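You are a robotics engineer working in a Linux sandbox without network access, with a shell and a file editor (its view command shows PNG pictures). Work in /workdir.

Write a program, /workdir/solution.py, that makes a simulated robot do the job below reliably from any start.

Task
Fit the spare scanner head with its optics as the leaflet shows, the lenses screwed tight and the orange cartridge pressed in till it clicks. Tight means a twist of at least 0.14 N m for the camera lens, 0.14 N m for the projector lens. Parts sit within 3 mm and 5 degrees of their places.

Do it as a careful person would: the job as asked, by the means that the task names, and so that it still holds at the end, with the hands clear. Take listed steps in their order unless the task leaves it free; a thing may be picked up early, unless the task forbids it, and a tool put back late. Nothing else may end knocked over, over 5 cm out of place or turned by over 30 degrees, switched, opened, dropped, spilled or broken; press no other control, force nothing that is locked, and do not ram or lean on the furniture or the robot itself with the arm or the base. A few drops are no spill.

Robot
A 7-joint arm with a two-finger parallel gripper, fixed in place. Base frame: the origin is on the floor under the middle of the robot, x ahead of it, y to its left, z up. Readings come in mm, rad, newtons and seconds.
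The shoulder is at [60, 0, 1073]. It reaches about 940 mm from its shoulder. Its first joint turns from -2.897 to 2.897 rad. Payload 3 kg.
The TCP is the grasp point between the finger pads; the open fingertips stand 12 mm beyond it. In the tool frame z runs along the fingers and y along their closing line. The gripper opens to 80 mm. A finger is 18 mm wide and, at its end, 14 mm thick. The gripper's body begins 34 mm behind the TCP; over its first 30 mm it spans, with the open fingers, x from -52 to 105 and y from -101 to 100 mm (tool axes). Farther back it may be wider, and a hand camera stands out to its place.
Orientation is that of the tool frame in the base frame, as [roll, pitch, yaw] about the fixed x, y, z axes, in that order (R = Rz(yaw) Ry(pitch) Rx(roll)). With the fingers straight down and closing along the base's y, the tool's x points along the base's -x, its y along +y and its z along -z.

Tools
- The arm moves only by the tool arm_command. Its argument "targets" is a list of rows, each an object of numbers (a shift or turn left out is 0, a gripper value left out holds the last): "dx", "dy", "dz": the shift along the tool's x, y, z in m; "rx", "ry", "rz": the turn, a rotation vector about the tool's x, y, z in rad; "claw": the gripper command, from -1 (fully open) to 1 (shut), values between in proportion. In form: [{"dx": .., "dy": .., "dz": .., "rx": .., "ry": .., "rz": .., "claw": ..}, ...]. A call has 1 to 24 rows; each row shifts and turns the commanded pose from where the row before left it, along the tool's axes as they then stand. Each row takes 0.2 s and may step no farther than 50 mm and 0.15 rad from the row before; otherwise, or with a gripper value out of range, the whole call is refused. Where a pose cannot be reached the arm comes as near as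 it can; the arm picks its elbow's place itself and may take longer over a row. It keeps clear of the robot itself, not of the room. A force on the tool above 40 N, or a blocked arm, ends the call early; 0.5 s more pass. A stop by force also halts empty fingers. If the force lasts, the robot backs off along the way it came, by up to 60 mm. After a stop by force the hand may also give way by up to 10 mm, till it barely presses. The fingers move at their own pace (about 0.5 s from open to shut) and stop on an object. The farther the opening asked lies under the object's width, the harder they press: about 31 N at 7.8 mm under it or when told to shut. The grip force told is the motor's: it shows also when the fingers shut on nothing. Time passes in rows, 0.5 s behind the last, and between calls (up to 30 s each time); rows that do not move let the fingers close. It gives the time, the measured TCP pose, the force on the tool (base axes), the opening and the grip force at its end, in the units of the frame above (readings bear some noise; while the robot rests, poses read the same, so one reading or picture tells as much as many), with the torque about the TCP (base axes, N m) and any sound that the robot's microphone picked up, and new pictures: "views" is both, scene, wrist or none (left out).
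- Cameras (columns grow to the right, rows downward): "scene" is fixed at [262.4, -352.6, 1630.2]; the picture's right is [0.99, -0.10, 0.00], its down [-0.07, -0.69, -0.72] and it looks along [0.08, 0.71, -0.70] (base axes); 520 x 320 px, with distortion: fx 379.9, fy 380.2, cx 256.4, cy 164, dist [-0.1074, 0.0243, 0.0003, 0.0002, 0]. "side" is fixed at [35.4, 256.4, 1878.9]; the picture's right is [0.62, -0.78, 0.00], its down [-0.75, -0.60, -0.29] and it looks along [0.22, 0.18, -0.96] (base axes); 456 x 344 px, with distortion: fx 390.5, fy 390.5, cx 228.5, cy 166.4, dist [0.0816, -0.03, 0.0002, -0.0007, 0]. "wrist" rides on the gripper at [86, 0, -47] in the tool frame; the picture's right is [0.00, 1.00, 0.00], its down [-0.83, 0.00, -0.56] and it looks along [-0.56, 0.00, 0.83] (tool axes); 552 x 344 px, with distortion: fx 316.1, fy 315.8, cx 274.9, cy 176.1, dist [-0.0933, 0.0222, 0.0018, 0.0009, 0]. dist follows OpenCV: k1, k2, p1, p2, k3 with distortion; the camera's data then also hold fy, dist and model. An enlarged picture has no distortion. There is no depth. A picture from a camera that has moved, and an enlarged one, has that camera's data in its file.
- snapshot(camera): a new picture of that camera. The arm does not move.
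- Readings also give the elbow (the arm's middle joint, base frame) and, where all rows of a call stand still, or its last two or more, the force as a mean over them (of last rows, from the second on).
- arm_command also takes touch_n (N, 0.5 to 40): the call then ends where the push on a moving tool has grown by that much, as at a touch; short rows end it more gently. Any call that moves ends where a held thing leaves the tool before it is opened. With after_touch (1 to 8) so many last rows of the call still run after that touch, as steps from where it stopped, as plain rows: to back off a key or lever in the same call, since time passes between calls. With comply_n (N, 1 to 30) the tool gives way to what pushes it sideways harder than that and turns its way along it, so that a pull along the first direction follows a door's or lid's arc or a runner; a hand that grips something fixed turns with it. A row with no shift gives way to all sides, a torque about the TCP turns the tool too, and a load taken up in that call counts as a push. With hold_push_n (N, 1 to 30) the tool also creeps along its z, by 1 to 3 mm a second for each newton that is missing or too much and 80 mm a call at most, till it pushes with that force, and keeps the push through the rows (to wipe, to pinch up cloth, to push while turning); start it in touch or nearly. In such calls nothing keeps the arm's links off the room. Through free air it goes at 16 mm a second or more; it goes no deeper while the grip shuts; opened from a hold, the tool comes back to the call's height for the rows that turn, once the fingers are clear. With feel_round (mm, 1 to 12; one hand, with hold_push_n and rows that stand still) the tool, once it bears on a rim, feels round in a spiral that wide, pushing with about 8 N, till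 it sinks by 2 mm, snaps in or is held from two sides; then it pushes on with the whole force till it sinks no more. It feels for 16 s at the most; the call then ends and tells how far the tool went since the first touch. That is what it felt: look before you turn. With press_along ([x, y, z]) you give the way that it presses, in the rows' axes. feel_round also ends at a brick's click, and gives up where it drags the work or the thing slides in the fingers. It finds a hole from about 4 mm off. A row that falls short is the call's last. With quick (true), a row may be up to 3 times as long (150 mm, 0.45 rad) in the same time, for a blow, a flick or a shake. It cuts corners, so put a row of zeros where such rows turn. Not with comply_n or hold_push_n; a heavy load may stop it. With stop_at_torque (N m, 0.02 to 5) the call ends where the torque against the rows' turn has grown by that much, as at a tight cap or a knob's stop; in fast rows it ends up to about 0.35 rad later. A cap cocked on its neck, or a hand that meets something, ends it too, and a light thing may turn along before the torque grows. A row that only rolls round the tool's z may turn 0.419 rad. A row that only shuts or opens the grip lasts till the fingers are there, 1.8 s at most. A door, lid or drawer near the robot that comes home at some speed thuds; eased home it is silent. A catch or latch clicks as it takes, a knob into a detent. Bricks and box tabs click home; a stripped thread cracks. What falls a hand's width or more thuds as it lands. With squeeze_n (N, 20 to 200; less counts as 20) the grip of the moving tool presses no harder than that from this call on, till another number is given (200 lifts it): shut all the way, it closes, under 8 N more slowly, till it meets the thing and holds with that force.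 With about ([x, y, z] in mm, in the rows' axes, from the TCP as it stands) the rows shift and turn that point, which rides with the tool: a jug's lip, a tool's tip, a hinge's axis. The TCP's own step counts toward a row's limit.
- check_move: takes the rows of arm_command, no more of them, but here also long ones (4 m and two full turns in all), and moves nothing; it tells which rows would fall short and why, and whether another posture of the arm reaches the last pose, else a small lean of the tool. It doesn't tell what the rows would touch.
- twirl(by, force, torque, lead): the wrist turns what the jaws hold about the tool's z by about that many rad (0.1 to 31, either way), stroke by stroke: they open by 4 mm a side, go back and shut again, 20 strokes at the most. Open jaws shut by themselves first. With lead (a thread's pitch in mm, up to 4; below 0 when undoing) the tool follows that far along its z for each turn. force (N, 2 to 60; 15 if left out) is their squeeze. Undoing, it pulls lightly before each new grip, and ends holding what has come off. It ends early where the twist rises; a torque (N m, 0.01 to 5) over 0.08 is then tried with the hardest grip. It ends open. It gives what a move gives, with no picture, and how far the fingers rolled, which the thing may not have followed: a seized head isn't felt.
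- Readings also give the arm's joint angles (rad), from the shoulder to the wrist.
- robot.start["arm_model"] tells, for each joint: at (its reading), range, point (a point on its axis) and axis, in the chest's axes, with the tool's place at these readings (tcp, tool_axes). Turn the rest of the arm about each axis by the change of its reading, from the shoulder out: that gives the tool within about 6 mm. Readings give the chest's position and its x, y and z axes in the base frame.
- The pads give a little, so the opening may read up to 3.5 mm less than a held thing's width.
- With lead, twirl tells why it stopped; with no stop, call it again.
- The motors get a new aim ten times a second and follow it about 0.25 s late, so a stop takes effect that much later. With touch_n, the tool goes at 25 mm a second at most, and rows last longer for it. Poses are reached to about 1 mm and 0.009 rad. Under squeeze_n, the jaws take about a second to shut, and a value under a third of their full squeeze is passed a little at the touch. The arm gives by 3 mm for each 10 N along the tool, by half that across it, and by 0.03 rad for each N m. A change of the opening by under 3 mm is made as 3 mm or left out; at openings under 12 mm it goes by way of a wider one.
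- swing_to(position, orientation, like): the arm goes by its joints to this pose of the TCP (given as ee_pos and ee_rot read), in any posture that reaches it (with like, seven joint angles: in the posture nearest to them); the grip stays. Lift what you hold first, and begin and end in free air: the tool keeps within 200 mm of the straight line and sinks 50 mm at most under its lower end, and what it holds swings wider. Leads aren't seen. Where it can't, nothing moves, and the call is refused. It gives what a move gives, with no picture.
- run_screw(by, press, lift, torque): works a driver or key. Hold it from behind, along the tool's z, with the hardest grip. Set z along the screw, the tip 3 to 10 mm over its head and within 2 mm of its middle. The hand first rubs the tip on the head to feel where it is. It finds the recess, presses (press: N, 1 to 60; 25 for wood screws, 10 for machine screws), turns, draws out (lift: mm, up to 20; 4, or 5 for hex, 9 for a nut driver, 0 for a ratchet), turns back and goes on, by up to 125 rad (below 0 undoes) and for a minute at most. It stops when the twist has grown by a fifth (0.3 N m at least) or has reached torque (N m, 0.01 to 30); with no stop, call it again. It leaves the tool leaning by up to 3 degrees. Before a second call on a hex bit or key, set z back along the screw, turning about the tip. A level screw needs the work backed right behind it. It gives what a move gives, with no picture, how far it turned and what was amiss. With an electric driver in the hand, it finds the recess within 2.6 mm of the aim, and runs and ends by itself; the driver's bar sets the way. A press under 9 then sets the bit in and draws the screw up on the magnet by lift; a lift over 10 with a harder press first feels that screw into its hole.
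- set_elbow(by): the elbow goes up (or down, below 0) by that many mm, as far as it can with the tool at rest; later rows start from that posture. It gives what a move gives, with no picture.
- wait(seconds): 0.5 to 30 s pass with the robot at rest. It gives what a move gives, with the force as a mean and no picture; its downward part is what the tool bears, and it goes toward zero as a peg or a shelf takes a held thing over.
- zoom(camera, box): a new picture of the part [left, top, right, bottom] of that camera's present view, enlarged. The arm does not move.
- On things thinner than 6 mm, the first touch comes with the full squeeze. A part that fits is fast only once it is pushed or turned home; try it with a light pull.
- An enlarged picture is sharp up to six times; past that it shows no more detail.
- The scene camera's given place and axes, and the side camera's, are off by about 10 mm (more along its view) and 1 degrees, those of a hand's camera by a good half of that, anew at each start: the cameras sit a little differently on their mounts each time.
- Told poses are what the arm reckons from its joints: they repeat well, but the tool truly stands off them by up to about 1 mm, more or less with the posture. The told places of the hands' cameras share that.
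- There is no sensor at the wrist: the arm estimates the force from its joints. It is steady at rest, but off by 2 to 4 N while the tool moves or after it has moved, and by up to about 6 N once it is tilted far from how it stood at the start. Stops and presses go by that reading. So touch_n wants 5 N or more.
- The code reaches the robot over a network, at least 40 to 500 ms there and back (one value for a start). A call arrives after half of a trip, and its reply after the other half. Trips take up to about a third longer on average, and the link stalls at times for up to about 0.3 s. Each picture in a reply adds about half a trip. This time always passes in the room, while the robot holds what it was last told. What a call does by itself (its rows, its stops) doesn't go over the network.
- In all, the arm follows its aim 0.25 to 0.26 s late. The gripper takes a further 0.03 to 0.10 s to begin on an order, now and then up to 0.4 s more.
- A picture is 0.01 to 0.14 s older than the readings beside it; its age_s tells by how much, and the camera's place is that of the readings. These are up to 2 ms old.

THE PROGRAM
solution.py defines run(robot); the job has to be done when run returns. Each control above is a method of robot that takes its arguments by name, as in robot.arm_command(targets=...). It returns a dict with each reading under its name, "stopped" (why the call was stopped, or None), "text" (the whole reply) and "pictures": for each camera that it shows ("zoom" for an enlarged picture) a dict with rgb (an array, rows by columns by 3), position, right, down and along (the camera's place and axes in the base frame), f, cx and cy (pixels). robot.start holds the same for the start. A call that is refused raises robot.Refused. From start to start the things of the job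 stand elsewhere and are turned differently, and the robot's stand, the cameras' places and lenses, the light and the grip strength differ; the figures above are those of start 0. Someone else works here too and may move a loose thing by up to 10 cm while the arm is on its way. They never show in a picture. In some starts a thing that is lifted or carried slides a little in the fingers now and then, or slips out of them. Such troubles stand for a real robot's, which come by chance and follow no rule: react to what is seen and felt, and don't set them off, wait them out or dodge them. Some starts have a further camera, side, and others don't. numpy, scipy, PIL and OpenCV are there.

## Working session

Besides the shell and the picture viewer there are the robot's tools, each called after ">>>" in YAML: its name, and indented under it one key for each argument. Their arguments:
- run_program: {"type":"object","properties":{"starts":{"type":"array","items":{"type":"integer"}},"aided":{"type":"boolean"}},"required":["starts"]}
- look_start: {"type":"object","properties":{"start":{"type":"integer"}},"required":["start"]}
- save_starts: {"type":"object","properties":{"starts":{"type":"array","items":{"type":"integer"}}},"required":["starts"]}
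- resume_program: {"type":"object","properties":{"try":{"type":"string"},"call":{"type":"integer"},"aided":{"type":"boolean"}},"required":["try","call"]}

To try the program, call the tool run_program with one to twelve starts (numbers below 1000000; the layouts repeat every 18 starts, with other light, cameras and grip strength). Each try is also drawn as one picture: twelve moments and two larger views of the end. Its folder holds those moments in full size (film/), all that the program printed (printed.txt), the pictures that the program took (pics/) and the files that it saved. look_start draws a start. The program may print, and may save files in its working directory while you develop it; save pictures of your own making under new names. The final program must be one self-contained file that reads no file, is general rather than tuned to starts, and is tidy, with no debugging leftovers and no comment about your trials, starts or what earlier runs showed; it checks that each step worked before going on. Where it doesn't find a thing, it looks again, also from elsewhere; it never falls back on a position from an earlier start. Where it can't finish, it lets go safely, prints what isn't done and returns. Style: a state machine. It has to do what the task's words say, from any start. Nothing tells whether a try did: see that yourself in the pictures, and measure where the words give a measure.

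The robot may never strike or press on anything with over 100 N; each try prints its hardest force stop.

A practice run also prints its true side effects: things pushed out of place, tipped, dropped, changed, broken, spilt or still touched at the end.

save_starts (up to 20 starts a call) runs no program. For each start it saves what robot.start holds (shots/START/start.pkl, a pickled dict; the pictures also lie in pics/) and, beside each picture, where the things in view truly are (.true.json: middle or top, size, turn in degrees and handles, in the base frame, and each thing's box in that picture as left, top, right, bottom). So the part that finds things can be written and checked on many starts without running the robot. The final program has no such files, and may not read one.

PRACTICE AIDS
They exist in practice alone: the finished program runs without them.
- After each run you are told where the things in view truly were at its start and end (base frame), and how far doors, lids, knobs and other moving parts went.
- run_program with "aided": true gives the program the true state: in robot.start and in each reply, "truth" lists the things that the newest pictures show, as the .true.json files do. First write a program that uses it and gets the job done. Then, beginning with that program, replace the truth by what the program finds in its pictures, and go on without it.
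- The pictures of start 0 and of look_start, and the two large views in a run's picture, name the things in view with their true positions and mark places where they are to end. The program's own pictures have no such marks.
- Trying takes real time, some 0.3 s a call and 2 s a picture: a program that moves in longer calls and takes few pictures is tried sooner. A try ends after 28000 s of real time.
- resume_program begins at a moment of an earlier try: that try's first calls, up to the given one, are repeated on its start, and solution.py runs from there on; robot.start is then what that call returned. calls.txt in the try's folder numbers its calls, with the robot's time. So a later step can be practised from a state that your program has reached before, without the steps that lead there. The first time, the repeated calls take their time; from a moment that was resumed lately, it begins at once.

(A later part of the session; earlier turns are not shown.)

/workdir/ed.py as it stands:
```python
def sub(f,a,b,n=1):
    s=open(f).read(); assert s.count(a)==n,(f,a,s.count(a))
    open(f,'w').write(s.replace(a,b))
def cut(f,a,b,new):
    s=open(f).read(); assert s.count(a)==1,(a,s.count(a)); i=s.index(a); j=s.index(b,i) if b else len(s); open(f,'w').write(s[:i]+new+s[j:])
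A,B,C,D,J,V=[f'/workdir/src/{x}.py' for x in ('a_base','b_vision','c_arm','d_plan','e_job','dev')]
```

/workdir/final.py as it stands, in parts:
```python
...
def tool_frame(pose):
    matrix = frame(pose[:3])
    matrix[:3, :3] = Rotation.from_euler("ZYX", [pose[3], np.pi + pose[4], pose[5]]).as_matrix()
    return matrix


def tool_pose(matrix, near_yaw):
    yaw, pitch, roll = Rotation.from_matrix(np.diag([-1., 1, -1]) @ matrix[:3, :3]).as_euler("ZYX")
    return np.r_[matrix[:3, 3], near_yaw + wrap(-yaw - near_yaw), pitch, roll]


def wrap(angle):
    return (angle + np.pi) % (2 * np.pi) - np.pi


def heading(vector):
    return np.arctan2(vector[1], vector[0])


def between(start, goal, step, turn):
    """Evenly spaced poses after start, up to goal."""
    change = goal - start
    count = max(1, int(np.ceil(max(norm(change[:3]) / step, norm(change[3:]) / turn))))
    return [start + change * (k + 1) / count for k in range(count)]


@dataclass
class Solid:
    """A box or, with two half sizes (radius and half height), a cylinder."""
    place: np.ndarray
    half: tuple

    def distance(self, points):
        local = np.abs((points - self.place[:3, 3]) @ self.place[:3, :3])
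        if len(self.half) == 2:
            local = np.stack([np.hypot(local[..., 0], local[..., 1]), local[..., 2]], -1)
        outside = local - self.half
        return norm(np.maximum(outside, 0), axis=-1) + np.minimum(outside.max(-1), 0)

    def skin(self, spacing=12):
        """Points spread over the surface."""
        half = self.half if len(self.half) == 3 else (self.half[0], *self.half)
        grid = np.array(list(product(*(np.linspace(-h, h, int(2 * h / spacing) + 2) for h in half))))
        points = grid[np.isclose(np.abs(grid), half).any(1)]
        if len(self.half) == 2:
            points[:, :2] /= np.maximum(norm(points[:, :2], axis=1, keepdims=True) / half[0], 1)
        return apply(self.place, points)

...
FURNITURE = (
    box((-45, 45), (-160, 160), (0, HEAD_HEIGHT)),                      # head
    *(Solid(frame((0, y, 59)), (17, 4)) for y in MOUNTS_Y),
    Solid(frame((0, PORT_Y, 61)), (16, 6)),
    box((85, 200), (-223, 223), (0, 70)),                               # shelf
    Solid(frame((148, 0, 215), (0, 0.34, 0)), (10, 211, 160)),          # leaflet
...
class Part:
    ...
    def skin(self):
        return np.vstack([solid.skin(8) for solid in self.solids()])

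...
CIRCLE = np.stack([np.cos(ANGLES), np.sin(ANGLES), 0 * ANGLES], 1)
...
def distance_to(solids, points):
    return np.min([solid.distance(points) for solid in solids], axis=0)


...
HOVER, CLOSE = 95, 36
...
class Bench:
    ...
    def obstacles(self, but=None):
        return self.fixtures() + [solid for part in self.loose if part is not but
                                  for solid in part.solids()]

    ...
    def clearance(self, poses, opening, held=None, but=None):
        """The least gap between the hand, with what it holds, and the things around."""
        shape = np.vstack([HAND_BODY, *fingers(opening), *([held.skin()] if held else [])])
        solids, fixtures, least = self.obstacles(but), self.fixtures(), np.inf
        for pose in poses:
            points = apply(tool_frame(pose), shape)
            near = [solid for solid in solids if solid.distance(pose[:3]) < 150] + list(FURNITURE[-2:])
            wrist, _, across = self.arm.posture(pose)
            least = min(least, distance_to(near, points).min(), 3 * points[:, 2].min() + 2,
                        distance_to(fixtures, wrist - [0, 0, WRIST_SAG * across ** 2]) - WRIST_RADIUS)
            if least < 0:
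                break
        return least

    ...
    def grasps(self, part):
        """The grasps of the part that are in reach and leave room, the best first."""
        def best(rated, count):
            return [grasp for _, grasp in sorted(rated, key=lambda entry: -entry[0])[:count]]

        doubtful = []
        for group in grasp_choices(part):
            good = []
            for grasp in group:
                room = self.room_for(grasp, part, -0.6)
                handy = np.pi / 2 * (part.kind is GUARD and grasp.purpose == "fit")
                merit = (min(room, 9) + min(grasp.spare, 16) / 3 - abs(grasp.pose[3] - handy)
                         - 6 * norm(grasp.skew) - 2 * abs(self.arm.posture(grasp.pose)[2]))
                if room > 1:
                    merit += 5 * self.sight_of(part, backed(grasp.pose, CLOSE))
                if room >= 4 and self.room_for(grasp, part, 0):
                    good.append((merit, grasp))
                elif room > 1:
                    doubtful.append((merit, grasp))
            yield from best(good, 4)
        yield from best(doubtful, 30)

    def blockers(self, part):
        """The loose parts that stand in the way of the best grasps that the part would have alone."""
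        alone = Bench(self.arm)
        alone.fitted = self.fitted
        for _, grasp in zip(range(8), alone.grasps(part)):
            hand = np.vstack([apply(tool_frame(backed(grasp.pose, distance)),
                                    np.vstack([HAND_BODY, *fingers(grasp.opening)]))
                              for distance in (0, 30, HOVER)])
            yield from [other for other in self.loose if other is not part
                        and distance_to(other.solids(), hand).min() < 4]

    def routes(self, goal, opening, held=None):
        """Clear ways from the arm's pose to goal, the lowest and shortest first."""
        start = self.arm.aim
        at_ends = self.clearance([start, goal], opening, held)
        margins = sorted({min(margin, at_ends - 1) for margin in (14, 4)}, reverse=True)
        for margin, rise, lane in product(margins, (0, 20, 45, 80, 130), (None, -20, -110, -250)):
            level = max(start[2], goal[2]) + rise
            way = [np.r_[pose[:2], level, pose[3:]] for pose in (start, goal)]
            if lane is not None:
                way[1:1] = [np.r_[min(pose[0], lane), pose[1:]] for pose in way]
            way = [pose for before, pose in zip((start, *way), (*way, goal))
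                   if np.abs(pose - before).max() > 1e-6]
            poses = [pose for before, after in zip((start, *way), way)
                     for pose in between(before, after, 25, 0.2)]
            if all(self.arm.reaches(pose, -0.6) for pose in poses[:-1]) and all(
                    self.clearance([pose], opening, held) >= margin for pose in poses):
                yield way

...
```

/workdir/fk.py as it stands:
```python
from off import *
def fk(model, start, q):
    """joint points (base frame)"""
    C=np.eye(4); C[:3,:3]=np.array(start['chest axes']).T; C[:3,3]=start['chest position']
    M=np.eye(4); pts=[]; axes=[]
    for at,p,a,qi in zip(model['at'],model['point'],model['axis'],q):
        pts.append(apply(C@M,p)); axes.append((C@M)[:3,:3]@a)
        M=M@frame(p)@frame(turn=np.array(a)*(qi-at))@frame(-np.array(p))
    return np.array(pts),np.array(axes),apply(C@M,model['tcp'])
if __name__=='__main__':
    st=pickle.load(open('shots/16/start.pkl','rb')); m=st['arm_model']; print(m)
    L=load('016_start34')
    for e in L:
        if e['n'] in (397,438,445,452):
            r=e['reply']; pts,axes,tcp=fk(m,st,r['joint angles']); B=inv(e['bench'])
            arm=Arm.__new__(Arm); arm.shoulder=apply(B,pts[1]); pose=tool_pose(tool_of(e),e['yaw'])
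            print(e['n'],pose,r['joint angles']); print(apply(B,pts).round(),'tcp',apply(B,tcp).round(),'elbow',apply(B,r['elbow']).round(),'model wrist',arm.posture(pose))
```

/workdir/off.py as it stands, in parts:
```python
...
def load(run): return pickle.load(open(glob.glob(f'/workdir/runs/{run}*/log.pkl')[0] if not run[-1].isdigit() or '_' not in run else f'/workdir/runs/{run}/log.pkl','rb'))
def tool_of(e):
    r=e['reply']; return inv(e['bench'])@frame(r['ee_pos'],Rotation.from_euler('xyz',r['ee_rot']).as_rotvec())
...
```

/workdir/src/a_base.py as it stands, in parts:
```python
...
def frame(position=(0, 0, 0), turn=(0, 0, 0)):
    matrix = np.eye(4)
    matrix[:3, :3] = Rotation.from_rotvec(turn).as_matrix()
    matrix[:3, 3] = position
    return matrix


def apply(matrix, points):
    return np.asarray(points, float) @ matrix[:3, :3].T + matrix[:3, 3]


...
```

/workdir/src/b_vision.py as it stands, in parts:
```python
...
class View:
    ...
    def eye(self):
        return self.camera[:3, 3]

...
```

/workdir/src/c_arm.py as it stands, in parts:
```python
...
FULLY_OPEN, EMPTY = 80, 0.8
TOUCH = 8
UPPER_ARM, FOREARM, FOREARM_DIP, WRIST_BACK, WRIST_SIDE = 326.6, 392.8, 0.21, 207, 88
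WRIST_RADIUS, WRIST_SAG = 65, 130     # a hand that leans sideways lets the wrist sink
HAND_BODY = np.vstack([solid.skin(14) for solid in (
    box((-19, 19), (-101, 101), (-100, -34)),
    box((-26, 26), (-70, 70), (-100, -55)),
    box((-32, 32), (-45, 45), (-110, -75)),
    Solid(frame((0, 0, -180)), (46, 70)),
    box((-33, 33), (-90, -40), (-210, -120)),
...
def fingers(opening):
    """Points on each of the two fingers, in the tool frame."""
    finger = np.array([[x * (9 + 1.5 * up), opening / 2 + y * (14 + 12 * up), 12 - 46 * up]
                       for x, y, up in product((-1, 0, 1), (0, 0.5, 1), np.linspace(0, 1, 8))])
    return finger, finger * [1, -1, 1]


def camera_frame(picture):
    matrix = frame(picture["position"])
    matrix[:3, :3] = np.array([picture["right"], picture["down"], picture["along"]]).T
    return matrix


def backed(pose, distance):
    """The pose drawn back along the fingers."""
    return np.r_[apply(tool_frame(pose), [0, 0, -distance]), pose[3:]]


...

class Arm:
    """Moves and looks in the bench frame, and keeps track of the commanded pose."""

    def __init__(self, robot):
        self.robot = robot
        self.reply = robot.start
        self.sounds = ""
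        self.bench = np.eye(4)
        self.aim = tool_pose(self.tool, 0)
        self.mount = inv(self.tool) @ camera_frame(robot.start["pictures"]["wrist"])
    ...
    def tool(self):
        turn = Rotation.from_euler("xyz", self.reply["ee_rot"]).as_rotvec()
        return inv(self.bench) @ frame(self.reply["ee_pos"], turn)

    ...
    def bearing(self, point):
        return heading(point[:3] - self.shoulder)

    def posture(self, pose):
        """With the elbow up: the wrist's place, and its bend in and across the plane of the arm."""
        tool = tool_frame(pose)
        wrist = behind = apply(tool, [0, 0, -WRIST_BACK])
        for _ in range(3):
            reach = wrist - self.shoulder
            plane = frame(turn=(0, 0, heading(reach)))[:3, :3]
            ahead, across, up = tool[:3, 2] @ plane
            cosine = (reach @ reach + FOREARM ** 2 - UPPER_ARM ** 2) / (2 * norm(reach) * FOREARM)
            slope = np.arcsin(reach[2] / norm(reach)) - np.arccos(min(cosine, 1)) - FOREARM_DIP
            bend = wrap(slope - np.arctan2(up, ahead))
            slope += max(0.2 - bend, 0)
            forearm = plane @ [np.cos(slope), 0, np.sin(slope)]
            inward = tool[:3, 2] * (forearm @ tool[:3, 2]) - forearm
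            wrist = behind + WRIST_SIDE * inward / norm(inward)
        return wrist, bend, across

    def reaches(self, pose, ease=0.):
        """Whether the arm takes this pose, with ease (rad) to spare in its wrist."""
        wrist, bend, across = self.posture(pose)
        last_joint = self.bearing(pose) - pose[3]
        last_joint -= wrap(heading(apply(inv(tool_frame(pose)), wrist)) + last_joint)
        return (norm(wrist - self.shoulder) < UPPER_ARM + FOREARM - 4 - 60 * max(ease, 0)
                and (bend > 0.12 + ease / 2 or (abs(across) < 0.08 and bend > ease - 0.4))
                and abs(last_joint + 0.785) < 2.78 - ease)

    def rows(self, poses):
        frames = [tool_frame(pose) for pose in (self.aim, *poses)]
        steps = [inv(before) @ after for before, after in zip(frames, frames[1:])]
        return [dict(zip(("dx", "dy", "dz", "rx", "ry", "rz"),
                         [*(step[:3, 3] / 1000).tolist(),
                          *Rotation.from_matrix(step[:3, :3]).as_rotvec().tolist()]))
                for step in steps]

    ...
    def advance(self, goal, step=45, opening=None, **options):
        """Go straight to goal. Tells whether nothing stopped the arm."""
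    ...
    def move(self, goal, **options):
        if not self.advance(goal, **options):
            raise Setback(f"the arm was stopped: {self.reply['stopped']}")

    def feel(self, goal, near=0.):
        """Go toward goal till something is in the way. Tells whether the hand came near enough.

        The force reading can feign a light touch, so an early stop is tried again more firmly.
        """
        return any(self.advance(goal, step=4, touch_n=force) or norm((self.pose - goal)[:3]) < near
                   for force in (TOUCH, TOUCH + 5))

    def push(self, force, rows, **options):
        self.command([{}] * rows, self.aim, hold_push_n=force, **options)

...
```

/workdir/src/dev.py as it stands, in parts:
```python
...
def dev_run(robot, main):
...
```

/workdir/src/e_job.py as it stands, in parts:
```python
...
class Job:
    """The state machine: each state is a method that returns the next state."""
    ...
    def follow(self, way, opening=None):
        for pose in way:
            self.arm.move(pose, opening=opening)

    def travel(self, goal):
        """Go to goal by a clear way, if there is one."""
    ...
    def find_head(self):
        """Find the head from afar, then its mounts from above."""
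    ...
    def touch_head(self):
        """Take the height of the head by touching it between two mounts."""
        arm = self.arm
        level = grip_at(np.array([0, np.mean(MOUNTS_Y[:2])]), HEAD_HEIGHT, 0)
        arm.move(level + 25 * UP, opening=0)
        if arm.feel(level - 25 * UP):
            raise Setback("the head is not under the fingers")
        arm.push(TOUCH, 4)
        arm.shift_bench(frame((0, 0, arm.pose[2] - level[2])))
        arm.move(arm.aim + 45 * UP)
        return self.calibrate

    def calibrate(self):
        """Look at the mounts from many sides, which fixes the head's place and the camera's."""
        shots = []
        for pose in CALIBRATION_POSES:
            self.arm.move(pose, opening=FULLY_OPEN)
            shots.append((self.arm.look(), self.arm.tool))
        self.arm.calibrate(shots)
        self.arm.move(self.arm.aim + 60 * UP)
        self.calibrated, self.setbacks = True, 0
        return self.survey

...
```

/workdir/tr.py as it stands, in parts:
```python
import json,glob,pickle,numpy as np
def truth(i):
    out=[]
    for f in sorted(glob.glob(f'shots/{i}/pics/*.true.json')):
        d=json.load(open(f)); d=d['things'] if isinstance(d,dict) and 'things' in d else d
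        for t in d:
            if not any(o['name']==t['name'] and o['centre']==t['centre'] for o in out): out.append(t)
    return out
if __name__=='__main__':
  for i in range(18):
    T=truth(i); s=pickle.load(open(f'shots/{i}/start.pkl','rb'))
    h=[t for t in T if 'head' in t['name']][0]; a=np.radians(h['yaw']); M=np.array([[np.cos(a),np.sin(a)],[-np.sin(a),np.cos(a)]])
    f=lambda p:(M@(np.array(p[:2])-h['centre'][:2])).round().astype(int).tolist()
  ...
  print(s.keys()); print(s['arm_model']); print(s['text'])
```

```bash
cd /workdir && cat > src/x2.py <<'EOF'

def fk(robot, q):
    start = robot.start; model = start['arm_model']
    Cc=np.eye(4); Cc[:3,:3]=np.array(start['chest axes']).T; Cc[:3,3]=start['chest position']
    M=np.eye(4); pts=[]; axes=[]
    for at,p,a,qi in zip(model['at'],model['point'],model['axis'],q):
        pts.append(apply(Cc@M,p)); axes.append((Cc@M)[:3,:3]@a)
        M=M@frame(p)@frame(turn=np.array(a)*(qi-at))@frame(-np.array(p))
    return np.array(pts),np.array(axes)
def swivel(pts):
    S,E,W=pts[1],pts[3],pts[5]; u=(W-S)/norm(W-S); v=(E-S)-u*((E-S)@u); up=np.array([0,0,1.])-u*u[2]
    return np.arctan2(np.cross(up,v)@u,up@v)
def run(robot):
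    def main(proxy):
        j = proxy.job = Job(proxy); arm = j.arm
        def say(tag):
            r = arm.reply; pts, axes = fk(robot, r['joint angles'])
            print(tag, 't', r['t'], arm.pose, np.array(r['joint angles']), 'elbow z', r['elbow'][2], 'sw %.2f' % swivel(pts), r['stopped'] or '')
        def elbow(by):
            try:
                arm.reply = proxy.set_elbow(by=by); say(f'  elbow {by}'); print('      ', arm.reply['text'][:150].replace('\n', ' | '))
            except robot.Refused as e: print('refused', e)
        say('start'); j.find_head(); say('found')
        elbow(200); elbow(200)
        for pose in ([-105,-250,260,0,0,0],[-105,-250,260,2.2,0,0],[-105,-250,260,2.2,0.8,0],[-105,-250,260,0,0.8,0],[-105,-250,260,-1.5,-0.38,0],[-105,-250,260,0,1.04,0]):
            arm.advance(pose); say('move')
        elbow(300); elbow(300)
        for pose in ([-105,250,260,0,0,0],[-105,250,260,3.4,0,0],[-105,250,260,3.4,0.8,0]):
            arm.advance(pose); say('move')
        elbow(300); elbow(-50); elbow(20); elbow(1000)
        for pose in ([-105,250,260,1.5,0,0],[-105,250,260,1.5,0.8,0]):
            arm.advance(pose); say('move'); elbow(300)
        for pose in ([-105,250,260,0,0,0],[-105,0,260,0,0,0]):
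            arm.advance(pose); say('move'); elbow(300)
    dev_run(robot, main)
EOF
cat src/a_base.py src/b_vision.py src/c_arm.py src/d_plan.py src/e_job.py src/dev.py src/x2.py > solution.py
```

```text
(no output)
```

>>> run_program:
  starts: [34]
  aided: true

```text
start 34: the program ran to its end; ended at 59 s after 29 calls; force stops 0; side effects: none; picture: runs/022_start34/film.png
truly, at the start (base frame, mm): blue filter middle [229.0, -294.0, 749.0], turned 135.0 degrees; lens hood middle [208.0, -599.0, 754.0], turned -129.0 degrees; blue filter middle [407.0, -213.0, 749.0], turned -102.0 degrees; lens hood middle [140.0, -473.0, 754.0], turned -169.0 degrees; blue filter middle [494.0, -185.0, 749.0], turned 26.0 degrees; lens hood middle [179.0, -781.0, 754.0], turned -4.0 degrees; yellow lens guard middle [285.0, -336.0, 752.0], turned -140.0 degrees; camera lens middle [544.0, -233.0, 765.0], turned -121.0 degrees; projector lens middle [678.0, -248.0, 765.0], turned 120.0 degrees; camera lens middle [674.0, -96.0, 765.0], turned 125.0 degrees; drying cartridge middle [263.0, -660.0, 751.0], turned 129.0 degrees; spare scanner head middle [364.0, -414.0, 773.0], turned -135.0 degrees; leaflet middle [464.0, -513.0, 958.0], turned -135.0 degrees
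truly, at the end (base frame, mm): blue filter middle [229.0, -294.0, 749.0], turned 135.0 degrees; lens hood middle [208.0, -599.0, 754.0], turned -129.0 degrees; blue filter middle [407.0, -213.0, 749.0], turned -102.0 degrees; lens hood middle [140.0, -473.0, 754.0], turned -169.0 degrees; blue filter middle [494.0, -185.0, 749.0], turned 26.0 degrees; lens hood middle [179.0, -781.0, 754.0], turned -4.0 degrees; yellow lens guard middle [285.0, -336.0, 752.0], turned -140.0 degrees; camera lens middle [544.0, -233.0, 765.0], turned -121.0 degrees; projector lens middle [678.0, -248.0, 765.0], turned 120.0 degrees; camera lens middle [674.0, -96.0, 765.0], turned 125.0 degrees; drying cartridge middle [263.0, -660.0, 751.0], turned 129.0 degrees; leaflet middle [464.0, -513.0, 958.0], turned -135.0 degrees; spare scanner head middle [364.0, -414.0, 773.0], turned -135.0 degrees
-0.2, 2.0] | ft_torque: [-0.14, 0.33, -0.08] | width: 80.0 | finger
  elbow -50 t 41.6 [-105.62  250.56  260.5     3.39    0.8     0.01] [-1.13 -0.38  0.68  2.98 -0.39 -0.37 -2.57] elbow z 1390.1 sw -0.24 
       t: 41.6 | ee_pos: [461.6, -164.2, 1000.5] | ee_rot: [-3.136, -0.796, -0.536] | ft_force: [-0.4, 0.1, 1.4] | ft_torque: [-0.1, 0.17, -0.07] | width: 80.0 | finger_
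  elbow 20 t 43.0 [-105.41  250.35  260.1     3.39    0.8     0.01] [-0.87 -0.32  0.54  3.    0.02 -0.36 -2.92] elbow z 1395.0 sw -0.16 
       t: 43.0 | ee_pos: [461.6, -164.5, 1000.1] | ee_rot: [-3.135, -0.796, -0.536] | ft_force: [-1.0, 0.0, 1.6] | ft_torque: [-0.15, 0.24, 0.06] | width: 80.0 | finger_
refused 1000 is not a number from -400 to 400
move t 46.9 [-105.83  250.49  260.2     1.5    -0.     -0.  ] [-1.59 -0.62  1.17  2.5   0.67  1.03 -1.6 ] elbow z 1349.1 sw -0.60 
  elbow 300 t 48.5 [-106.05  250.42  259.5     1.5     0.     -0.  ] [-1.   -0.3   0.61  2.54  0.22  0.86 -1.27] elbow z 1395.0 sw -0.18 
       t: 48.5 | ee_pos: [461.2, -164.0, 999.5] | ee_rot: [3.14, 0.0, -2.43] | ft_force: [0.1, 2.2, 0.7] | ft_torque: [-0.3, 0.04, 0.01] | width: 80.0 | finger_force: 0.
move t 50.4 [-104.56  250.07  260.2     1.49    0.8     0.  ] [-1.06  0.11  0.94  2.2  -0.64  1.52 -0.56] elbow z 1382.1 sw 0.09 
  elbow 300 t 51.3 [-104.99  250.35  259.7     1.5     0.8    -0.  ] [-1.06  0.11  0.94  2.2  -0.63  1.52 -0.56] elbow z 1381.0 sw 0.09 
       t: 51.3 | ee_pos: [461.9, -164.8, 999.7] | ee_rot: [3.138, -0.803, -2.43] | ft_force: [1.1, 0.2, -0.3] | ft_torque: [-0.29, 0.27, -0.18] | width: 80.0 | finger_fo
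move t 54.6 [-105.69  250.35  260.1    -0.      0.      0.  ] [-1.21 -0.35  0.82  2.53  0.33  0.89  0.15] elbow z 1389.0 sw -0.27 
  elbow 300 t 55.8 [-105.62  250.42  260.1     0.      0.      0.  ] [-1.06 -0.31  0.67  2.53  0.25  0.87  0.21] elbow z 1394.0 sw -0.20 
       t: 55.8 | ee_pos: [461.5, -164.3, 1000.1] | ee_rot: [-3.14, -0.002, 2.356] | ft_force: [-1.1, -0.9, -0.8] | ft_torque: [0.08, -0.11, -0.01] | width: 80.0 | finger
move t 57.8 [-105.23   -0.03  260.3     0.      0.      0.  ] [-1.28 -0.34  0.29  2.61  0.13  0.86 -0.3 ] elbow z 1397.0 sw -0.10 
  elbow 300 t 58.7 [-105.3   -0.1  260.4    0.     0.     0. ] [-1.28 -0.34  0.29  2.61  0.12  0.86 -0.3 ] elbow z 1397.0 sw -0.10 
       t: 58.7 | ee_pos: [284.1, -341.2, 1000.4] | ee_rot: [-3.14, -0.003, 2.356] | ft_force: [0.4, 0.5, -0.2] | ft_torque: [-0.09, 0.06, 0.0] | width: 80.0 | finger_for
real 26 cpu 1 08:57:46
```

```bash
cd /workdir && grep -v '^       ' runs/022_start34/printed.txt
```

```text
start t 0.0 [ 180.6 -328.  1049.1    0.     0.     0. ] [-1.2  -0.6  -0.01  2.71 -0.01  1.04 -1.21] elbow z 1379.8 sw 0.01 
found t 4.0 [-85.94  32.26 229.7    0.    -0.     0.  ] [-1.13 -0.23  0.23  2.61  0.07  0.75 -0.17] elbow z 1399.1 sw -0.06 
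  elbow 200 t 5.7 [-85.94  32.26 229.7    0.    -0.     0.  ] [-1.13 -0.23  0.23  2.61  0.07  0.75 -0.17] elbow z 1399.1 sw -0.06 
  elbow 200 t 6.7 [-85.94  32.26 229.7    0.    -0.     0.  ] [-1.13 -0.23  0.23  2.61  0.07  0.75 -0.17] elbow z 1399.1 sw -0.06 
move t 8.9 [-105.61 -250.85  259.7    -0.     -0.     -0.  ] [-1.35  0.01 -0.13  2.26  0.    0.88 -0.69] elbow z 1388.9 sw -0.00 
move t 12.8 [-104.83 -250.21  259.8     2.21    0.     -0.  ] [-1.3   0.01 -0.18  2.26  0.    0.88 -2.9 ] elbow z 1388.9 sw -0.00 
move t 15.0 [-105.04 -249.71  259.6     2.2     0.8    -0.  ] [-1.58 -0.07 -0.01  2.45 -1.94  0.1  -1.11] elbow z 1394.1 sw 0.00 
move t 18.9 [-104.62 -250.14  259.8    -0.01    0.8     0.  ] [-1.48  0.42  0.17  1.69 -0.43  1.76 -0.41] elbow z 1328.0 sw 0.07 
move t 22.4 [-104.41 -249.78  259.4    -1.5    -0.38   -0.  ] [-1.57 -0.07  0.13  2.43 -0.5   0.59  1.24] elbow z 1393.9 sw -0.01 
move t 26.0 [-104.4  -250.35  260.3     0.      1.04   -0.01] [-1.45  0.58  0.21  1.51 -0.53  2.03 -0.41] elbow z 1292.0 sw 0.11 
  elbow 300 t 27.0 [-104.55 -249.92  259.5     0.01    1.04   -0.01] [-1.45  0.59  0.2   1.51 -0.53  2.03 -0.41] elbow z 1292.0 sw 0.11 
  elbow 300 t 27.9 [-104.55 -249.92  259.5     0.01    1.04   -0.01] [-1.45  0.59  0.2   1.51 -0.53  2.03 -0.41] elbow z 1292.0 sw 0.11 
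move t 31.0 [-106.19  250.28  259.3    -0.      0.01    0.  ] [-1.1  -0.32  0.71  2.53  0.27  0.88  0.2 ] elbow z 1393.0 sw -0.22 
move t 37.4 [-105.27  250.07  259.9     3.4     0.01    0.  ] [-0.61 -0.25  0.22  2.54  0.07  0.84 -3.06] elbow z 1399.0 sw -0.06 
move t 39.2 [-105.48  250.57  259.5     3.39    0.8     0.01] [-0.83 -0.31  0.52  3.    0.08 -0.36 -2.96] elbow z 1395.9 sw -0.15 
  elbow 300 t 40.2 [-105.34  250.42  259.5     3.4     0.8     0.01] [-0.84 -0.31  0.52  3.    0.08 -0.36 -2.96] elbow z 1395.9 sw -0.15 
  elbow -50 t 41.6 [-105.62  250.56  260.5     3.39    0.8     0.01] [-1.13 -0.38  0.68  2.98 -0.39 -0.37 -2.57] elbow z 1390.1 sw -0.24 
  elbow 20 t 43.0 [-105.41  250.35  260.1     3.39    0.8     0.01] [-0.87 -0.32  0.54  3.    0.02 -0.36 -2.92] elbow z 1395.0 sw -0.16 
refused 1000 is not a number from -400 to 400
move t 46.9 [-105.83  250.49  260.2     1.5    -0.     -0.  ] [-1.59 -0.62  1.17  2.5   0.67  1.03 -1.6 ] elbow z 1349.1 sw -0.60 
  elbow 300 t 48.5 [-106.05  250.42  259.5     1.5     0.     -0.  ] [-1.   -0.3   0.61  2.54  0.22  0.86 -1.27] elbow z 1395.0 sw -0.18 
move t 50.4 [-104.56  250.07  260.2     1.49    0.8     0.  ] [-1.06  0.11  0.94  2.2  -0.64  1.52 -0.56] elbow z 1382.1 sw 0.09 
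  elbow 300 t 51.3 [-104.99  250.35  259.7     1.5     0.8    -0.  ] [-1.06  0.11  0.94  2.2  -0.63  1.52 -0.56] elbow z 1381.0 sw 0.09 
move t 54.6 [-105.69  250.35  260.1    -0.      0.      0.  ] [-1.21 -0.35  0.82  2.53  0.33  0.89  0.15] elbow z 1389.0 sw -0.27 
  elbow 300 t 55.8 [-105.62  250.42  260.1     0.      0.      0.  ] [-1.06 -0.31  0.67  2.53  0.25  0.87  0.21] elbow z 1394.0 sw -0.20 
move t 57.8 [-105.23   -0.03  260.3     0.      0.      0.  ] [-1.28 -0.34  0.29  2.61  0.13  0.86 -0.3 ] elbow z 1397.0 sw -0.10 
  elbow 300 t 58.7 [-105.3   -0.1  260.4    0.     0.     0. ] [-1.28 -0.34  0.29  2.61  0.12  0.86 -0.3 ] elbow z 1397.0 sw -0.10 
real 26 cpu 1 08:57:46
```

```bash
cd /workdir && cat runs/019_start36/printed.txt | tail -20; cat > t16.py <<'EOF'
from off import *
L=load('019_start36')
for e in L:
    if e['n']>200 and e['n']<330:
        print(e['n'],e['state'],tool_pose(tool_of(e),e['yaw']),[(t['name'],apply(inv(e['bench']),t['centre']).round(),t.get('tilt')) for t in e['reply']['truth'] if 'proj' in t['name']])
print(L[-1]['reply']['truth'][0])
EOF
python3 t16.py
```

```text
take: the filter did not come along
take: the projector lens did not come along
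survey: no projector lens is to be seen
survey: no projector lens is to be seen
survey: no projector lens is to be seen
survey: no projector lens is to be seen
survey: no projector lens is to be seen
survey: no projector lens is to be seen
survey: no projector lens is to be seen
survey: no projector lens is to be seen
survey: no projector lens is to be seen
survey: no projector lens is to be seen
Not done: projector lens, camera lens, guard, hood, hood, hood, cartridge
real 640 cpu 144 08:33:26
217 sight [ 36.88 275.72 139.2   -0.     0.    -0.  ] [('projector lens', array([ 36., 275.,  25.]), 0)]
219 sight [ 36.1  275.51  81.5   -0.     0.    -0.  ] [('projector lens', array([ 36., 275.,  25.]), 0)]
229 survey [-104.39 -299.39  269.9     0.      0.15    0.  ] [('projector lens', array([ 15., 375.,  25.]), 180)]
233 survey [-104.64    0.14  270.1     0.      0.15   -0.  ] [('projector lens', array([ 15., 375.,  25.]), 180)]
237 survey [-104.04  300.24  269.9    -0.      0.15    0.  ] [('projector lens', array([ 15., 375.,  25.]), 180)]
241 survey [-59.15 399.79 230.2    0.29   0.     0.  ] [('projector lens', array([ 15., 375.,  25.]), 180)]
245 survey [-30.1  250.06 230.2   -0.5    0.    -0.  ] [('projector lens', array([ 15., 375.,  25.]), 180)]
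249 survey [-149.45  129.7   229.9    -0.      0.2    -0.  ] [('projector lens', array([ 15., 375.,  25.]), 180)]
253 survey [-149.99 -130.16  230.7     0.      0.2     0.01] [('projector lens', array([ 15., 375.,  25.]), 180)]
257 survey [ -29.48 -249.94  230.8     0.5     0.      0.  ] [('projector lens', array([ 15., 375.,  25.]), 180)]
261 survey [ -60.05 -400.09  230.8    -0.3    -0.      0.  ] [('projector lens', array([ 15., 375.,  25.]), 180)]
266 survey [-105.39 -299.95  270.3    -0.      0.15   -0.  ] [('projector lens', array([ 15., 375.,  25.]), 180)]
270 survey [-105.14    0.08  271.     -0.      0.15   -0.  ] [('projector lens', array([ 15., 375.,  25.]), 180)]
274 survey [-106.51  299.75  270.1     0.01    0.15   -0.  ] [('projector lens', array([ 15., 375.,  25.]), 180)]
278 survey [-60.   399.51 230.1    0.3    0.     0.  ] [('projector lens', array([ 15., 375.,  25.]), 180)]
282 survey [-30.1  250.06 229.7   -0.5    0.    -0.  ] [('projector lens', array([ 15., 375.,  25.]), 180)]
286 survey [-149.31  130.26  229.7     0.      0.2    -0.  ] [('projector lens', array([ 15., 375.,  25.]), 180)]
290 survey [-149.35 -129.67  231.      0.      0.2     0.  ] [('projector lens', array([ 15., 375.,  25.]), 180)]
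294 survey [ -29.69 -249.58  230.7     0.5     0.      0.  ] [('projector lens', array([ 15., 375.,  25.]), 180)]
298 survey [ -59.91 -399.95  229.8    -0.3     0.     -0.  ] [('projector lens', array([ 15., 375.,  25.]), 180)]
303 survey [-105.53 -300.09  270.1     0.      0.15    0.  ] [('projector lens', array([ 15., 375.,  25.]), 180)]
307 survey [-105.63    0.15  269.4     0.      0.15    0.  ] [('projector lens', array([ 15., 375.,  25.]), 180)]
311 survey [-104.32  299.82  270.3     0.      0.15    0.  ] [('projector lens', array([ 15., 375.,  25.]), 180)]
315 survey [-59.64 399.3  229.9    0.29  -0.     0.  ] [('projector lens', array([ 15., 375.,  25.]), 180)]
319 survey [-29.96 249.5  229.6   -0.5    0.     0.  ] [('projector lens', array([ 15., 375.,  25.]), 180)]
323 survey [-150.3   130.41  229.8    -0.      0.2    -0.  ] [('projector lens', array([ 15., 375.,  25.]), 180)]
327 survey [-150.34 -129.95  229.9    -0.      0.2     0.  ] [('projector lens', array([ 15., 375.,  25.]), 180)]
{'name': 'blue filter', 'centre': [424.0, 354.0, 804.0], 'size': [25.0, 25.0, 18.0], 'yaw': 37.0, 'tilt': 0, 'foot_top_z': [795.0, 813.0]}
```

```bash
cd /workdir && rm -rf src_v4 && cp -r src src_v4 && cat > e9.py <<'EOF'
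from ed import *
# ---- arm posture
sub(C,'''WRIST_RADIUS, WRIST_SAG = 65, 130     # a hand that leans sideways lets the wrist sink
''','''WRIST_RADIUS, ELBOW_SWING = 68, 85
''')
sub(C,'''def camera_frame(picture):''','''def hand(opening):
    return np.vstack([HAND_BODY, *fingers(opening)])


def camera_frame(picture):''')
sub(C,'''class Arm:
    """Moves and looks''','''@dataclass
class Posture:
    """How the arm stands with its elbow up."""
    wrist: np.ndarray
    forearm: np.ndarray     # directions
    fingers: np.ndarray
    bend: float             # of the wrist, in the plane of the arm and across it
    across: float

    def housing(self):
        """The middles of balls that hold the wrist; a nearly straight wrist may be rolled any way."""
        hinges = np.cross(self.forearm, [self.fingers])
        if norm(hinges) < 0.35 or self.bend < 0:
            level = np.cross(self.forearm, [0, 0, 1])
            hinges = CIRCLE[::5, :2] @ [level, np.cross(self.forearm, level)]
        hinges /= norm(hinges, axis=1, keepdims=True)
        return self.wrist + np.vstack([[0, 0, 0], 90 * hinges, 60 * hinges - 110 * self.forearm])


class Arm:
    """Moves and looks''')
sub(C,'''        """With the elbow up: the wrist's place, and its bend in and across the plane of the arm."""
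''','')
sub(C,'''        return wrist, bend, across
''','''        return Posture(wrist, forearm, tool[:3, 2], bend, across)
''')
cut(C,'''        wrist, bend, across = self.posture(pose)''','''    def rows(self''','''        arm = self.posture(pose)
        last_joint = self.bearing(pose) - pose[3]
        last_joint -= wrap(heading(apply(inv(tool_frame(pose)), arm.wrist)) + last_joint)
        return (norm(arm.wrist - self.shoulder) < UPPER_ARM + FOREARM - 4 - 60 * max(ease, 0)
                and (arm.bend > 0.12 + ease / 2 or (abs(arm.across) < 0.08 and arm.bend > ease - 0.4))
                and abs(last_joint + 0.785) < 2.78 - ease)

''')
sub(C,'''    def feel(self, goal, near=0.):''','''    def sweep(self, goal, opening=None):
        """Move through free air, raising the elbow again whenever turning has swung it aside."""
        for pose in between(self.aim, np.asarray(goal, float), np.inf, 1):
            self.move(pose, opening=opening)
            plane = frame(self.shoulder, (0, 0, self.bearing(self.posture(pose).wrist)))
            if abs(apply(inv(self.bench @ plane), self.reply["elbow"])[1]) > ELBOW_SWING:
                self.reply = self.robot.set_elbow(by=300)

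    def feel(self, goal, near=0.):''')
sub(J,'''            self.arm.move(pose, opening=opening)

    def travel''','''            self.arm.sweep(pose, opening)

    def travel''')
sub(J,'''        arm.push(TOUCH, 4)
''','')
sub(J,'''            self.arm.move(pose, opening=FULLY_OPEN)
            shots''','''            self.arm.sweep(pose, FULLY_OPEN)
            shots''')
cut(D,'''        shape = np.vstack([HAND_BODY, *fingers(opening), *([held''','''            if least < 0:''','''        shape = np.vstack([hand(opening), *([held.skin()] if held else [])])
        solids, least = self.obstacles(but), np.inf
        for pose in poses:
            points, housing = apply(tool_frame(pose), shape), self.arm.posture(pose).housing()
            near = [solid for solid in solids if solid.distance(pose[:3]) < 150] + list(FURNITURE[-2:])
            least = min(least, distance_to(near, points).min(), 3 * points[:, 2].min() + 2,
                        min(distance_to(solids, housing).min(), housing[:, 2].min()) - WRIST_RADIUS)
''')
sub(D,'''abs(self.arm.posture(grasp.pose)[2])''','''abs(self.arm.posture(grasp.pose).across)''')
cut(D,'''            hand = np.vstack([apply(tool_frame(backed''','''    def routes''','''            way = [backed(grasp.pose, distance) for distance in (0, 30, HOVER)]
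            points = np.vstack([apply(tool_frame(pose), hand(grasp.opening)) for pose in way])
            housing = self.arm.posture(grasp.pose).housing()
            yield from [other for other in self.loose if other is not part
                        and min(distance_to(other.solids(), points).min(),
                                distance_to(other.solids(), housing).min() - WRIST_RADIUS) < 4]

''')
EOF
python3 e9.py && cat plan_test.py t6.py && cat > t17.py <<'EOF'
from fk import *
st=pickle.load(open('shots/16/start.pkl','rb')); m=st['arm_model']
s={'chest axes':np.eye(3),'chest position':[0,0,1073]}
for run in ('019_start32','019_start34','019_start27','019_start29','019_start23'):
    for e in load(run):
        r=e['reply']; pose=tool_pose(tool_of(e),e['yaw'])
        if abs(pose[4])+abs(pose[5])<0.35 or e['state']=='calibrate': continue
        pts,axes,tcp=fk(m,s,r['joint angles']); B=inv(e['bench'])
        arm=Arm.__new__(Arm); arm.shoulder=apply(B,pts[1]); P=arm.posture(pose); H=P.housing()
        true=apply(B,[pts[5],pts[5]+90*axes[5]])
        print(run[4:],e['n'],pose.round(1),'q5,6',r['joint angles'][4:6],len(H),'err',[round(norm(H-t,axis=1).min()) for t in true],'minz',round(H[:,2].min()),true[:,2].round())
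EOF
python3 t17.py
```

```text
from off import *
from tr import truth
HEAD={0:(378,400),2:(520,470),6:(590,470),8:(520,470),9:(484,470),10:(555,435)}
class FakeRobot:
    Refused=KeyError
    def __init__(s,st): s.start=st
    def check_move(s,targets): return {'text':'ok'}
NAME={'blue filter':FILTER,'lens hood':HOOD,'yellow lens guard':GUARD,'camera lens':CAMERA,'projector lens':PROJECTOR,'drying cartridge':CARTRIDGE}
for i in map(int,sys.argv[1:]):
    st=pickle.load(open(f'shots/{i}/start.pkl','rb')); T=truth(i); h=[t for t in T if 'head' in t['name']]
    m,a=(h[0]['centre'][:2],np.radians(h[0]['yaw']+90)) if h else (HEAD[i],np.pi/4)
    arm=Arm(FakeRobot(st)); arm.shift_bench(frame((*m,740),(0,0,a))); b=Bench(arm)
    for t in T:
        if t['name'] in NAME:
            k=NAME[t['name']]; c=apply(inv(arm.bench),t['centre']); y=np.radians(t['yaw'])-a
            b.loose.append(lying(k,c[0],c[1],y+np.pi) if k is CARTRIDGE else standing(k,c[0],c[1],yaw=y-np.pi/2))
    out=[]; t0=time.time(); arm.aim=np.array(PARK_POSE,float)
    for kind,y in STEPS:
        part=sorted([p for p in b.loose if p.kind is kind],key=lambda p:norm(p.middle-arm.shoulder))[0]
        for _ in range(3):
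            g=None
            for g in b.grasps(part):
                w=b.way_to(backed(g.pose,HOVER),g.opening)
                if w is not None: break
            if g is None or w is None: out.append(f'{kind.name[:4]}{part.middle[:2].round()} NONE'); break
            room=b.clearance([g.pose],g.opening,but=part)
            if g.purpose!='fit' or room<6 or abs(g.pose[3])>1.8: out.append(f'{kind.name[:4]}{part.middle[:2].round()} {g.purpose} {g.pose[3:]} w{g.width:.0f}+{g.spare:.0f} room {room:.0f} {"" if arm.reaches(g.pose) else "HARD"}')
            b.loose.remove(part); arm.aim=g.pose+40*UP
            if g.purpose=='fit': break
            held=part.seen_from(inv(tool_frame(g.square)))
            for pose,part in b.rests(held,g,[]):
                if b.way_to(pose+30*UP,g.width,held) is not None: break
            else: out.append('NO REST'); break
            out[-1]+=f' -> {pose[:2]} {pose[3]:.1f}'; b.loose.append(part); arm.aim=pose+50*UP
        b.fitted.append(standing(kind,0,y,kind.seat)); arm.aim=np.array([0,y,200,0,0,0.])
    print(i,round(time.time()-t0),'s',*[o for o in out if ("guar" not in o or "shift" not in o) or "HARD" in o],sep='\n   ' )
src=open('/workdir/plan_test.py').read()
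exec(src[:src.index('for i in map')])
def setup(i):
    st=pickle.load(open(f'shots/{i}/start.pkl','rb')); T=truth(i); h=[t for t in T if 'head' in t['name']]
    m,a=(h[0]['centre'][:2],np.radians(h[0]['yaw']+90)) if h else (HEAD[i],np.pi/4)
    arm=Arm(FakeRobot(st)); arm.shift_bench(frame((*m,740),(0,0,a))); b=Bench(arm); parts=[]
    for t in T:
        if t['name'] in NAME:
            k=NAME[t['name']]; c=apply(inv(arm.bench),t['centre']); y=np.radians(t['yaw'])-a
            parts.append(lying(k,c[0],c[1],y+np.pi) if k is CARTRIDGE else standing(k,c[0],c[1],yaw=y-np.pi/2))
    return arm,b,parts
if __name__=='__main__':
  rng=np.random.default_rng(0)
  for i,xy in [((16,(103,-245)),(11,(134,262))),((17,(154,297)),(6,(124,-264)))][int(sys.argv[1])]:
    arm,b,parts=setup(i); part=min(parts,key=lambda p:norm(p.middle[:2]-xy)); k=part.kind; res=[]
    print(i,k.name,part.middle,part.axis,'shoulder',arm.shoulder)
    for _ in range(25000):
        yaw=rng.uniform(-2.9,4); p=rng.uniform(-.45,1.05); r=rng.choice([0,rng.uniform(-.3,.3)]); short=rng.choice([0,4,8]); sp=rng.choice([8,16]); info=''
        back=np.array([np.cos(yaw),np.sin(yaw),0])*np.sign(p)*short
        if k is CARTRIDGE:
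            sk=wrap(2*(yaw-heading(part.axis)))/2; 
            if abs(sk)<.55: w=24; e=rng.choice([-14,0,14]); pt=part.middle+part.axis*e; sp+=20*abs(sk); info=f'sk{sk:.2f} e{e}'
            elif abs(sk)>1.25: w=38; pt=part.middle; info=f'len {sk:.2f}'; sp+=20*(1.57-abs(sk))
            else: continue
            pose=grip_at(pt+back,3,yaw,p,r,w)
        elif k is HOOD:
            side=rng.choice([-1,1]); r=side*rng.uniform(0,.6); w=3.5; pose=grip_at(part.middle+side*25*np.array([-np.sin(yaw),np.cos(yaw),0]),8,yaw,p,r)
        else:
            w=k.width; tips=k.tips if not r else k.tips-6; pose=grip_at(part.middle+back,tips,yaw,p,r,w); 
        g=Grasp(pose,w,'shift',sp); way=[g.pose,g.backed(30),g.backed(95)]
        c=b.clearance(way,g.opening)
        if c>0 and arm.reaches(way[0],-.6) and arm.reaches(way[2],-.6): res.append((c,f'room {c:.1f} {pose[3:]} short {short} spare {sp:.0f} {info} easy {arm.reaches(way[0])}'))
    res.sort(reverse=True); print(len(res),*[r[1] for r in res[:7]],sep='\n  ')
start32 85 [ 77.6 357.4  84.5   3.4   0.8   0. ] q5,6 [-1.456, -0.148] 17 err [24, 30] minz 90 [231. 165.]
start32 87 [117.8 369.6  44.6   3.4   0.8   0. ] q5,6 [-1.23, 0.01] 17 err [21, 37] minz 49 [163. 102.]
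start32 109 [ 80.1 358.   84.1   3.4   0.8  -0. ] q5,6 [-1.58, -0.042] 17 err [23, 34] minz 90 [230. 164.]
start32 111 [120.2 370.5  43.7   3.4   0.8  -0. ] q5,6 [-1.311, 0.058] 17 err [21, 38] minz 49 [162. 101.]
start32 132 [ 72.3 388.6  84.9   3.    0.8   0. ] q5,6 [-1.496, 0.445] 3 err [27, 38] minz 155 [240. 176.]
start32 134 [114.8 382.5  44.6   3.    0.8  -0. ] q5,6 [-1.421, 0.443] 3 err [18, 26] minz 112 [190. 124.]
start32 441 [  50.  -323.7  111.     0.2   -0.4    0. ] q5,6 [0.094, 0.607] 3 err [13, 18] minz 284 [281. 305.]
start32 443 [  71.5 -320.    56.6    0.2   -0.4   -0. ] q5,6 [0.079, 0.602] 3 err [13, 18] minz 229 [225. 249.]
start32 476 [-115.7  -32.5  111.9   -0.5   -0.3   -0.1] q5,6 [0.052, 0.037] 17 err [6, 9] minz 233 [279. 283.]
start32 478 [-95.2 -35.   56.4  -0.5  -0.3  -0.1] q5,6 [0.04, -0.044] 17 err [7, 10] minz 178 [223. 228.]
start32 492 [-178.1 -160.6  105.6    1.    -0.4    0. ] q5,6 [-0.279, 0.468] 3 err [60, 40] minz 313 [291. 324.]
start32 494 [-168.6 -134.1   50.2    0.9   -0.4   -0. ] q5,6 [-0.342, 0.298] 3 err [75, 39] minz 260 [232. 264.]
start34 437 [  65.5 -324.8   80.4   -1.8    0.9   -0.2] q5,6 [1.339, 1.588] 3 err [9, 12] minz 248 [254. 304.]
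start34 439 [  91.  -285.5   45.5   -1.8    0.9   -0.2] q5,6 [1.368, 1.51] 3 err [9, 11] minz 214 [219. 269.]
start34 453 [ -79.7 -354.1  105.1    1.9   -0.4    0. ] q5,6 [0.335, 1.192] 3 err [8, 12] minz 328 [329. 338.]
start34 469 [ -69.4 -341.7  104.5    2.3   -0.4    0. ] q5,6 [0.443, 1.285] 3 err [23, 33] minz 329 [329. 322.]
start34 471 [ -83.9 -325.6   50.2    2.3   -0.4    0. ] q5,6 [0.475, 1.157] 3 err [24, 35] minz 275 [274. 266.]
start27 436 [-169.5 -327.7  104.7    1.3   -0.4   -0. ] q5,6 [0.609, 0.787] 3 err [5, 6] minz 319 [321. 344.]
start27 438 [-162.4 -306.6   49.7    1.3   -0.4   -0. ] q5,6 [0.689, 0.681] 3 err [4, 5] minz 266 [267. 289.]
start29 274 [ 78.6 322.8  97.7   2.3   1.    0. ] q5,6 [-1.18, 1.255] 3 err [2, 3] minz 177 [246. 180.]
start29 291 [ 79.5 320.7 104.4   2.3   0.9  -0. ] q5,6 [-1.19, 1.241] 3 err [4, 5] minz 195 [262. 199.]
start29 293 [111.9 285.5  68.3   2.3   0.9  -0. ] q5,6 [-1.204, 1.173] 3 err [4, 5] minz 157 [225. 161.]
start29 295 [ 80.  319.7 104.2   2.3   0.9  -0. ] q5,6 [-1.176, 1.239] 3 err [4, 5] minz 196 [263. 199.]
start29 311 [ 91.6 299.8 128.8   2.4   0.6   0. ] q5,6 [-0.949, 1.056] 3 err [9, 12] minz 263 [315. 269.]
start29 313 [115.1 279.1  78.1   2.4   0.6   0. ] q5,6 [-0.965, 1.004] 3 err [8, 12] minz 212 [264. 217.]
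start29 494 [  14.3 -291.1  104.9   -1.3   -0.4    0. ] q5,6 [-0.237, 0.463] 3 err [22, 31] minz 262 [288. 256.]
start29 496 [  20.2 -313.5   49.6   -1.3   -0.4    0. ] q5,6 [-0.211, 0.394] 3 err [26, 37] minz 208 [232. 200.]
start23 399 [  69.  -284.7  112.1    1.2   -0.4    0.1] q5,6 [-0.08, 0.991] 3 err [17, 25] minz 304 [297. 332.]
start23 401 [  83.7 -267.6   57.5    1.2   -0.4    0.1] q5,6 [-0.093, 0.956] 3 err [17, 24] minz 249 [243. 277.]
start23 403 [  68.5 -284.7  111.3    1.2   -0.4    0.1] q5,6 [-0.079, 0.991] 3 err [18, 25] minz 303 [297. 331.]
start23 407 [  68.9 -288.9  111.2    1.3   -0.4    0.1] q5,6 [-0.087, 1.061] 3 err [17, 24] minz 304 [298. 333.]
start23 409 [  83.4 -270.2   57.6    1.3   -0.4    0.1] q5,6 [-0.101, 1.045] 3 err [15, 22] minz 251 [245. 279.]
start23 411 [  70.2 -289.1  111.3    1.3   -0.4    0.1] q5,6 [-0.089, 1.084] 3 err [15, 22] minz 305 [300. 334.]
start23 415 [  65.8 -277.   111.4    1.    -0.4    0.1] q5,6 [-0.052, 0.845] 3 err [20, 29] minz 299 [292. 325.]
start23 417 [  83.8 -262.4   57.5    1.    -0.4    0.1] q5,6 [-0.07, 0.819] 3 err [19, 27] minz 245 [238. 271.]
start23 450 [-121.4 -253.3  104.4    2.1   -0.4   -0. ] q5,6 [-0.141, 1.154] 3 err [17, 25] minz 327 [324. 342.]
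start23 452 [-129.6 -229.    50.3    2.2   -0.4   -0. ] q5,6 [-0.208, 1.065] 3 err [20, 29] minz 274 [270. 287.]
```

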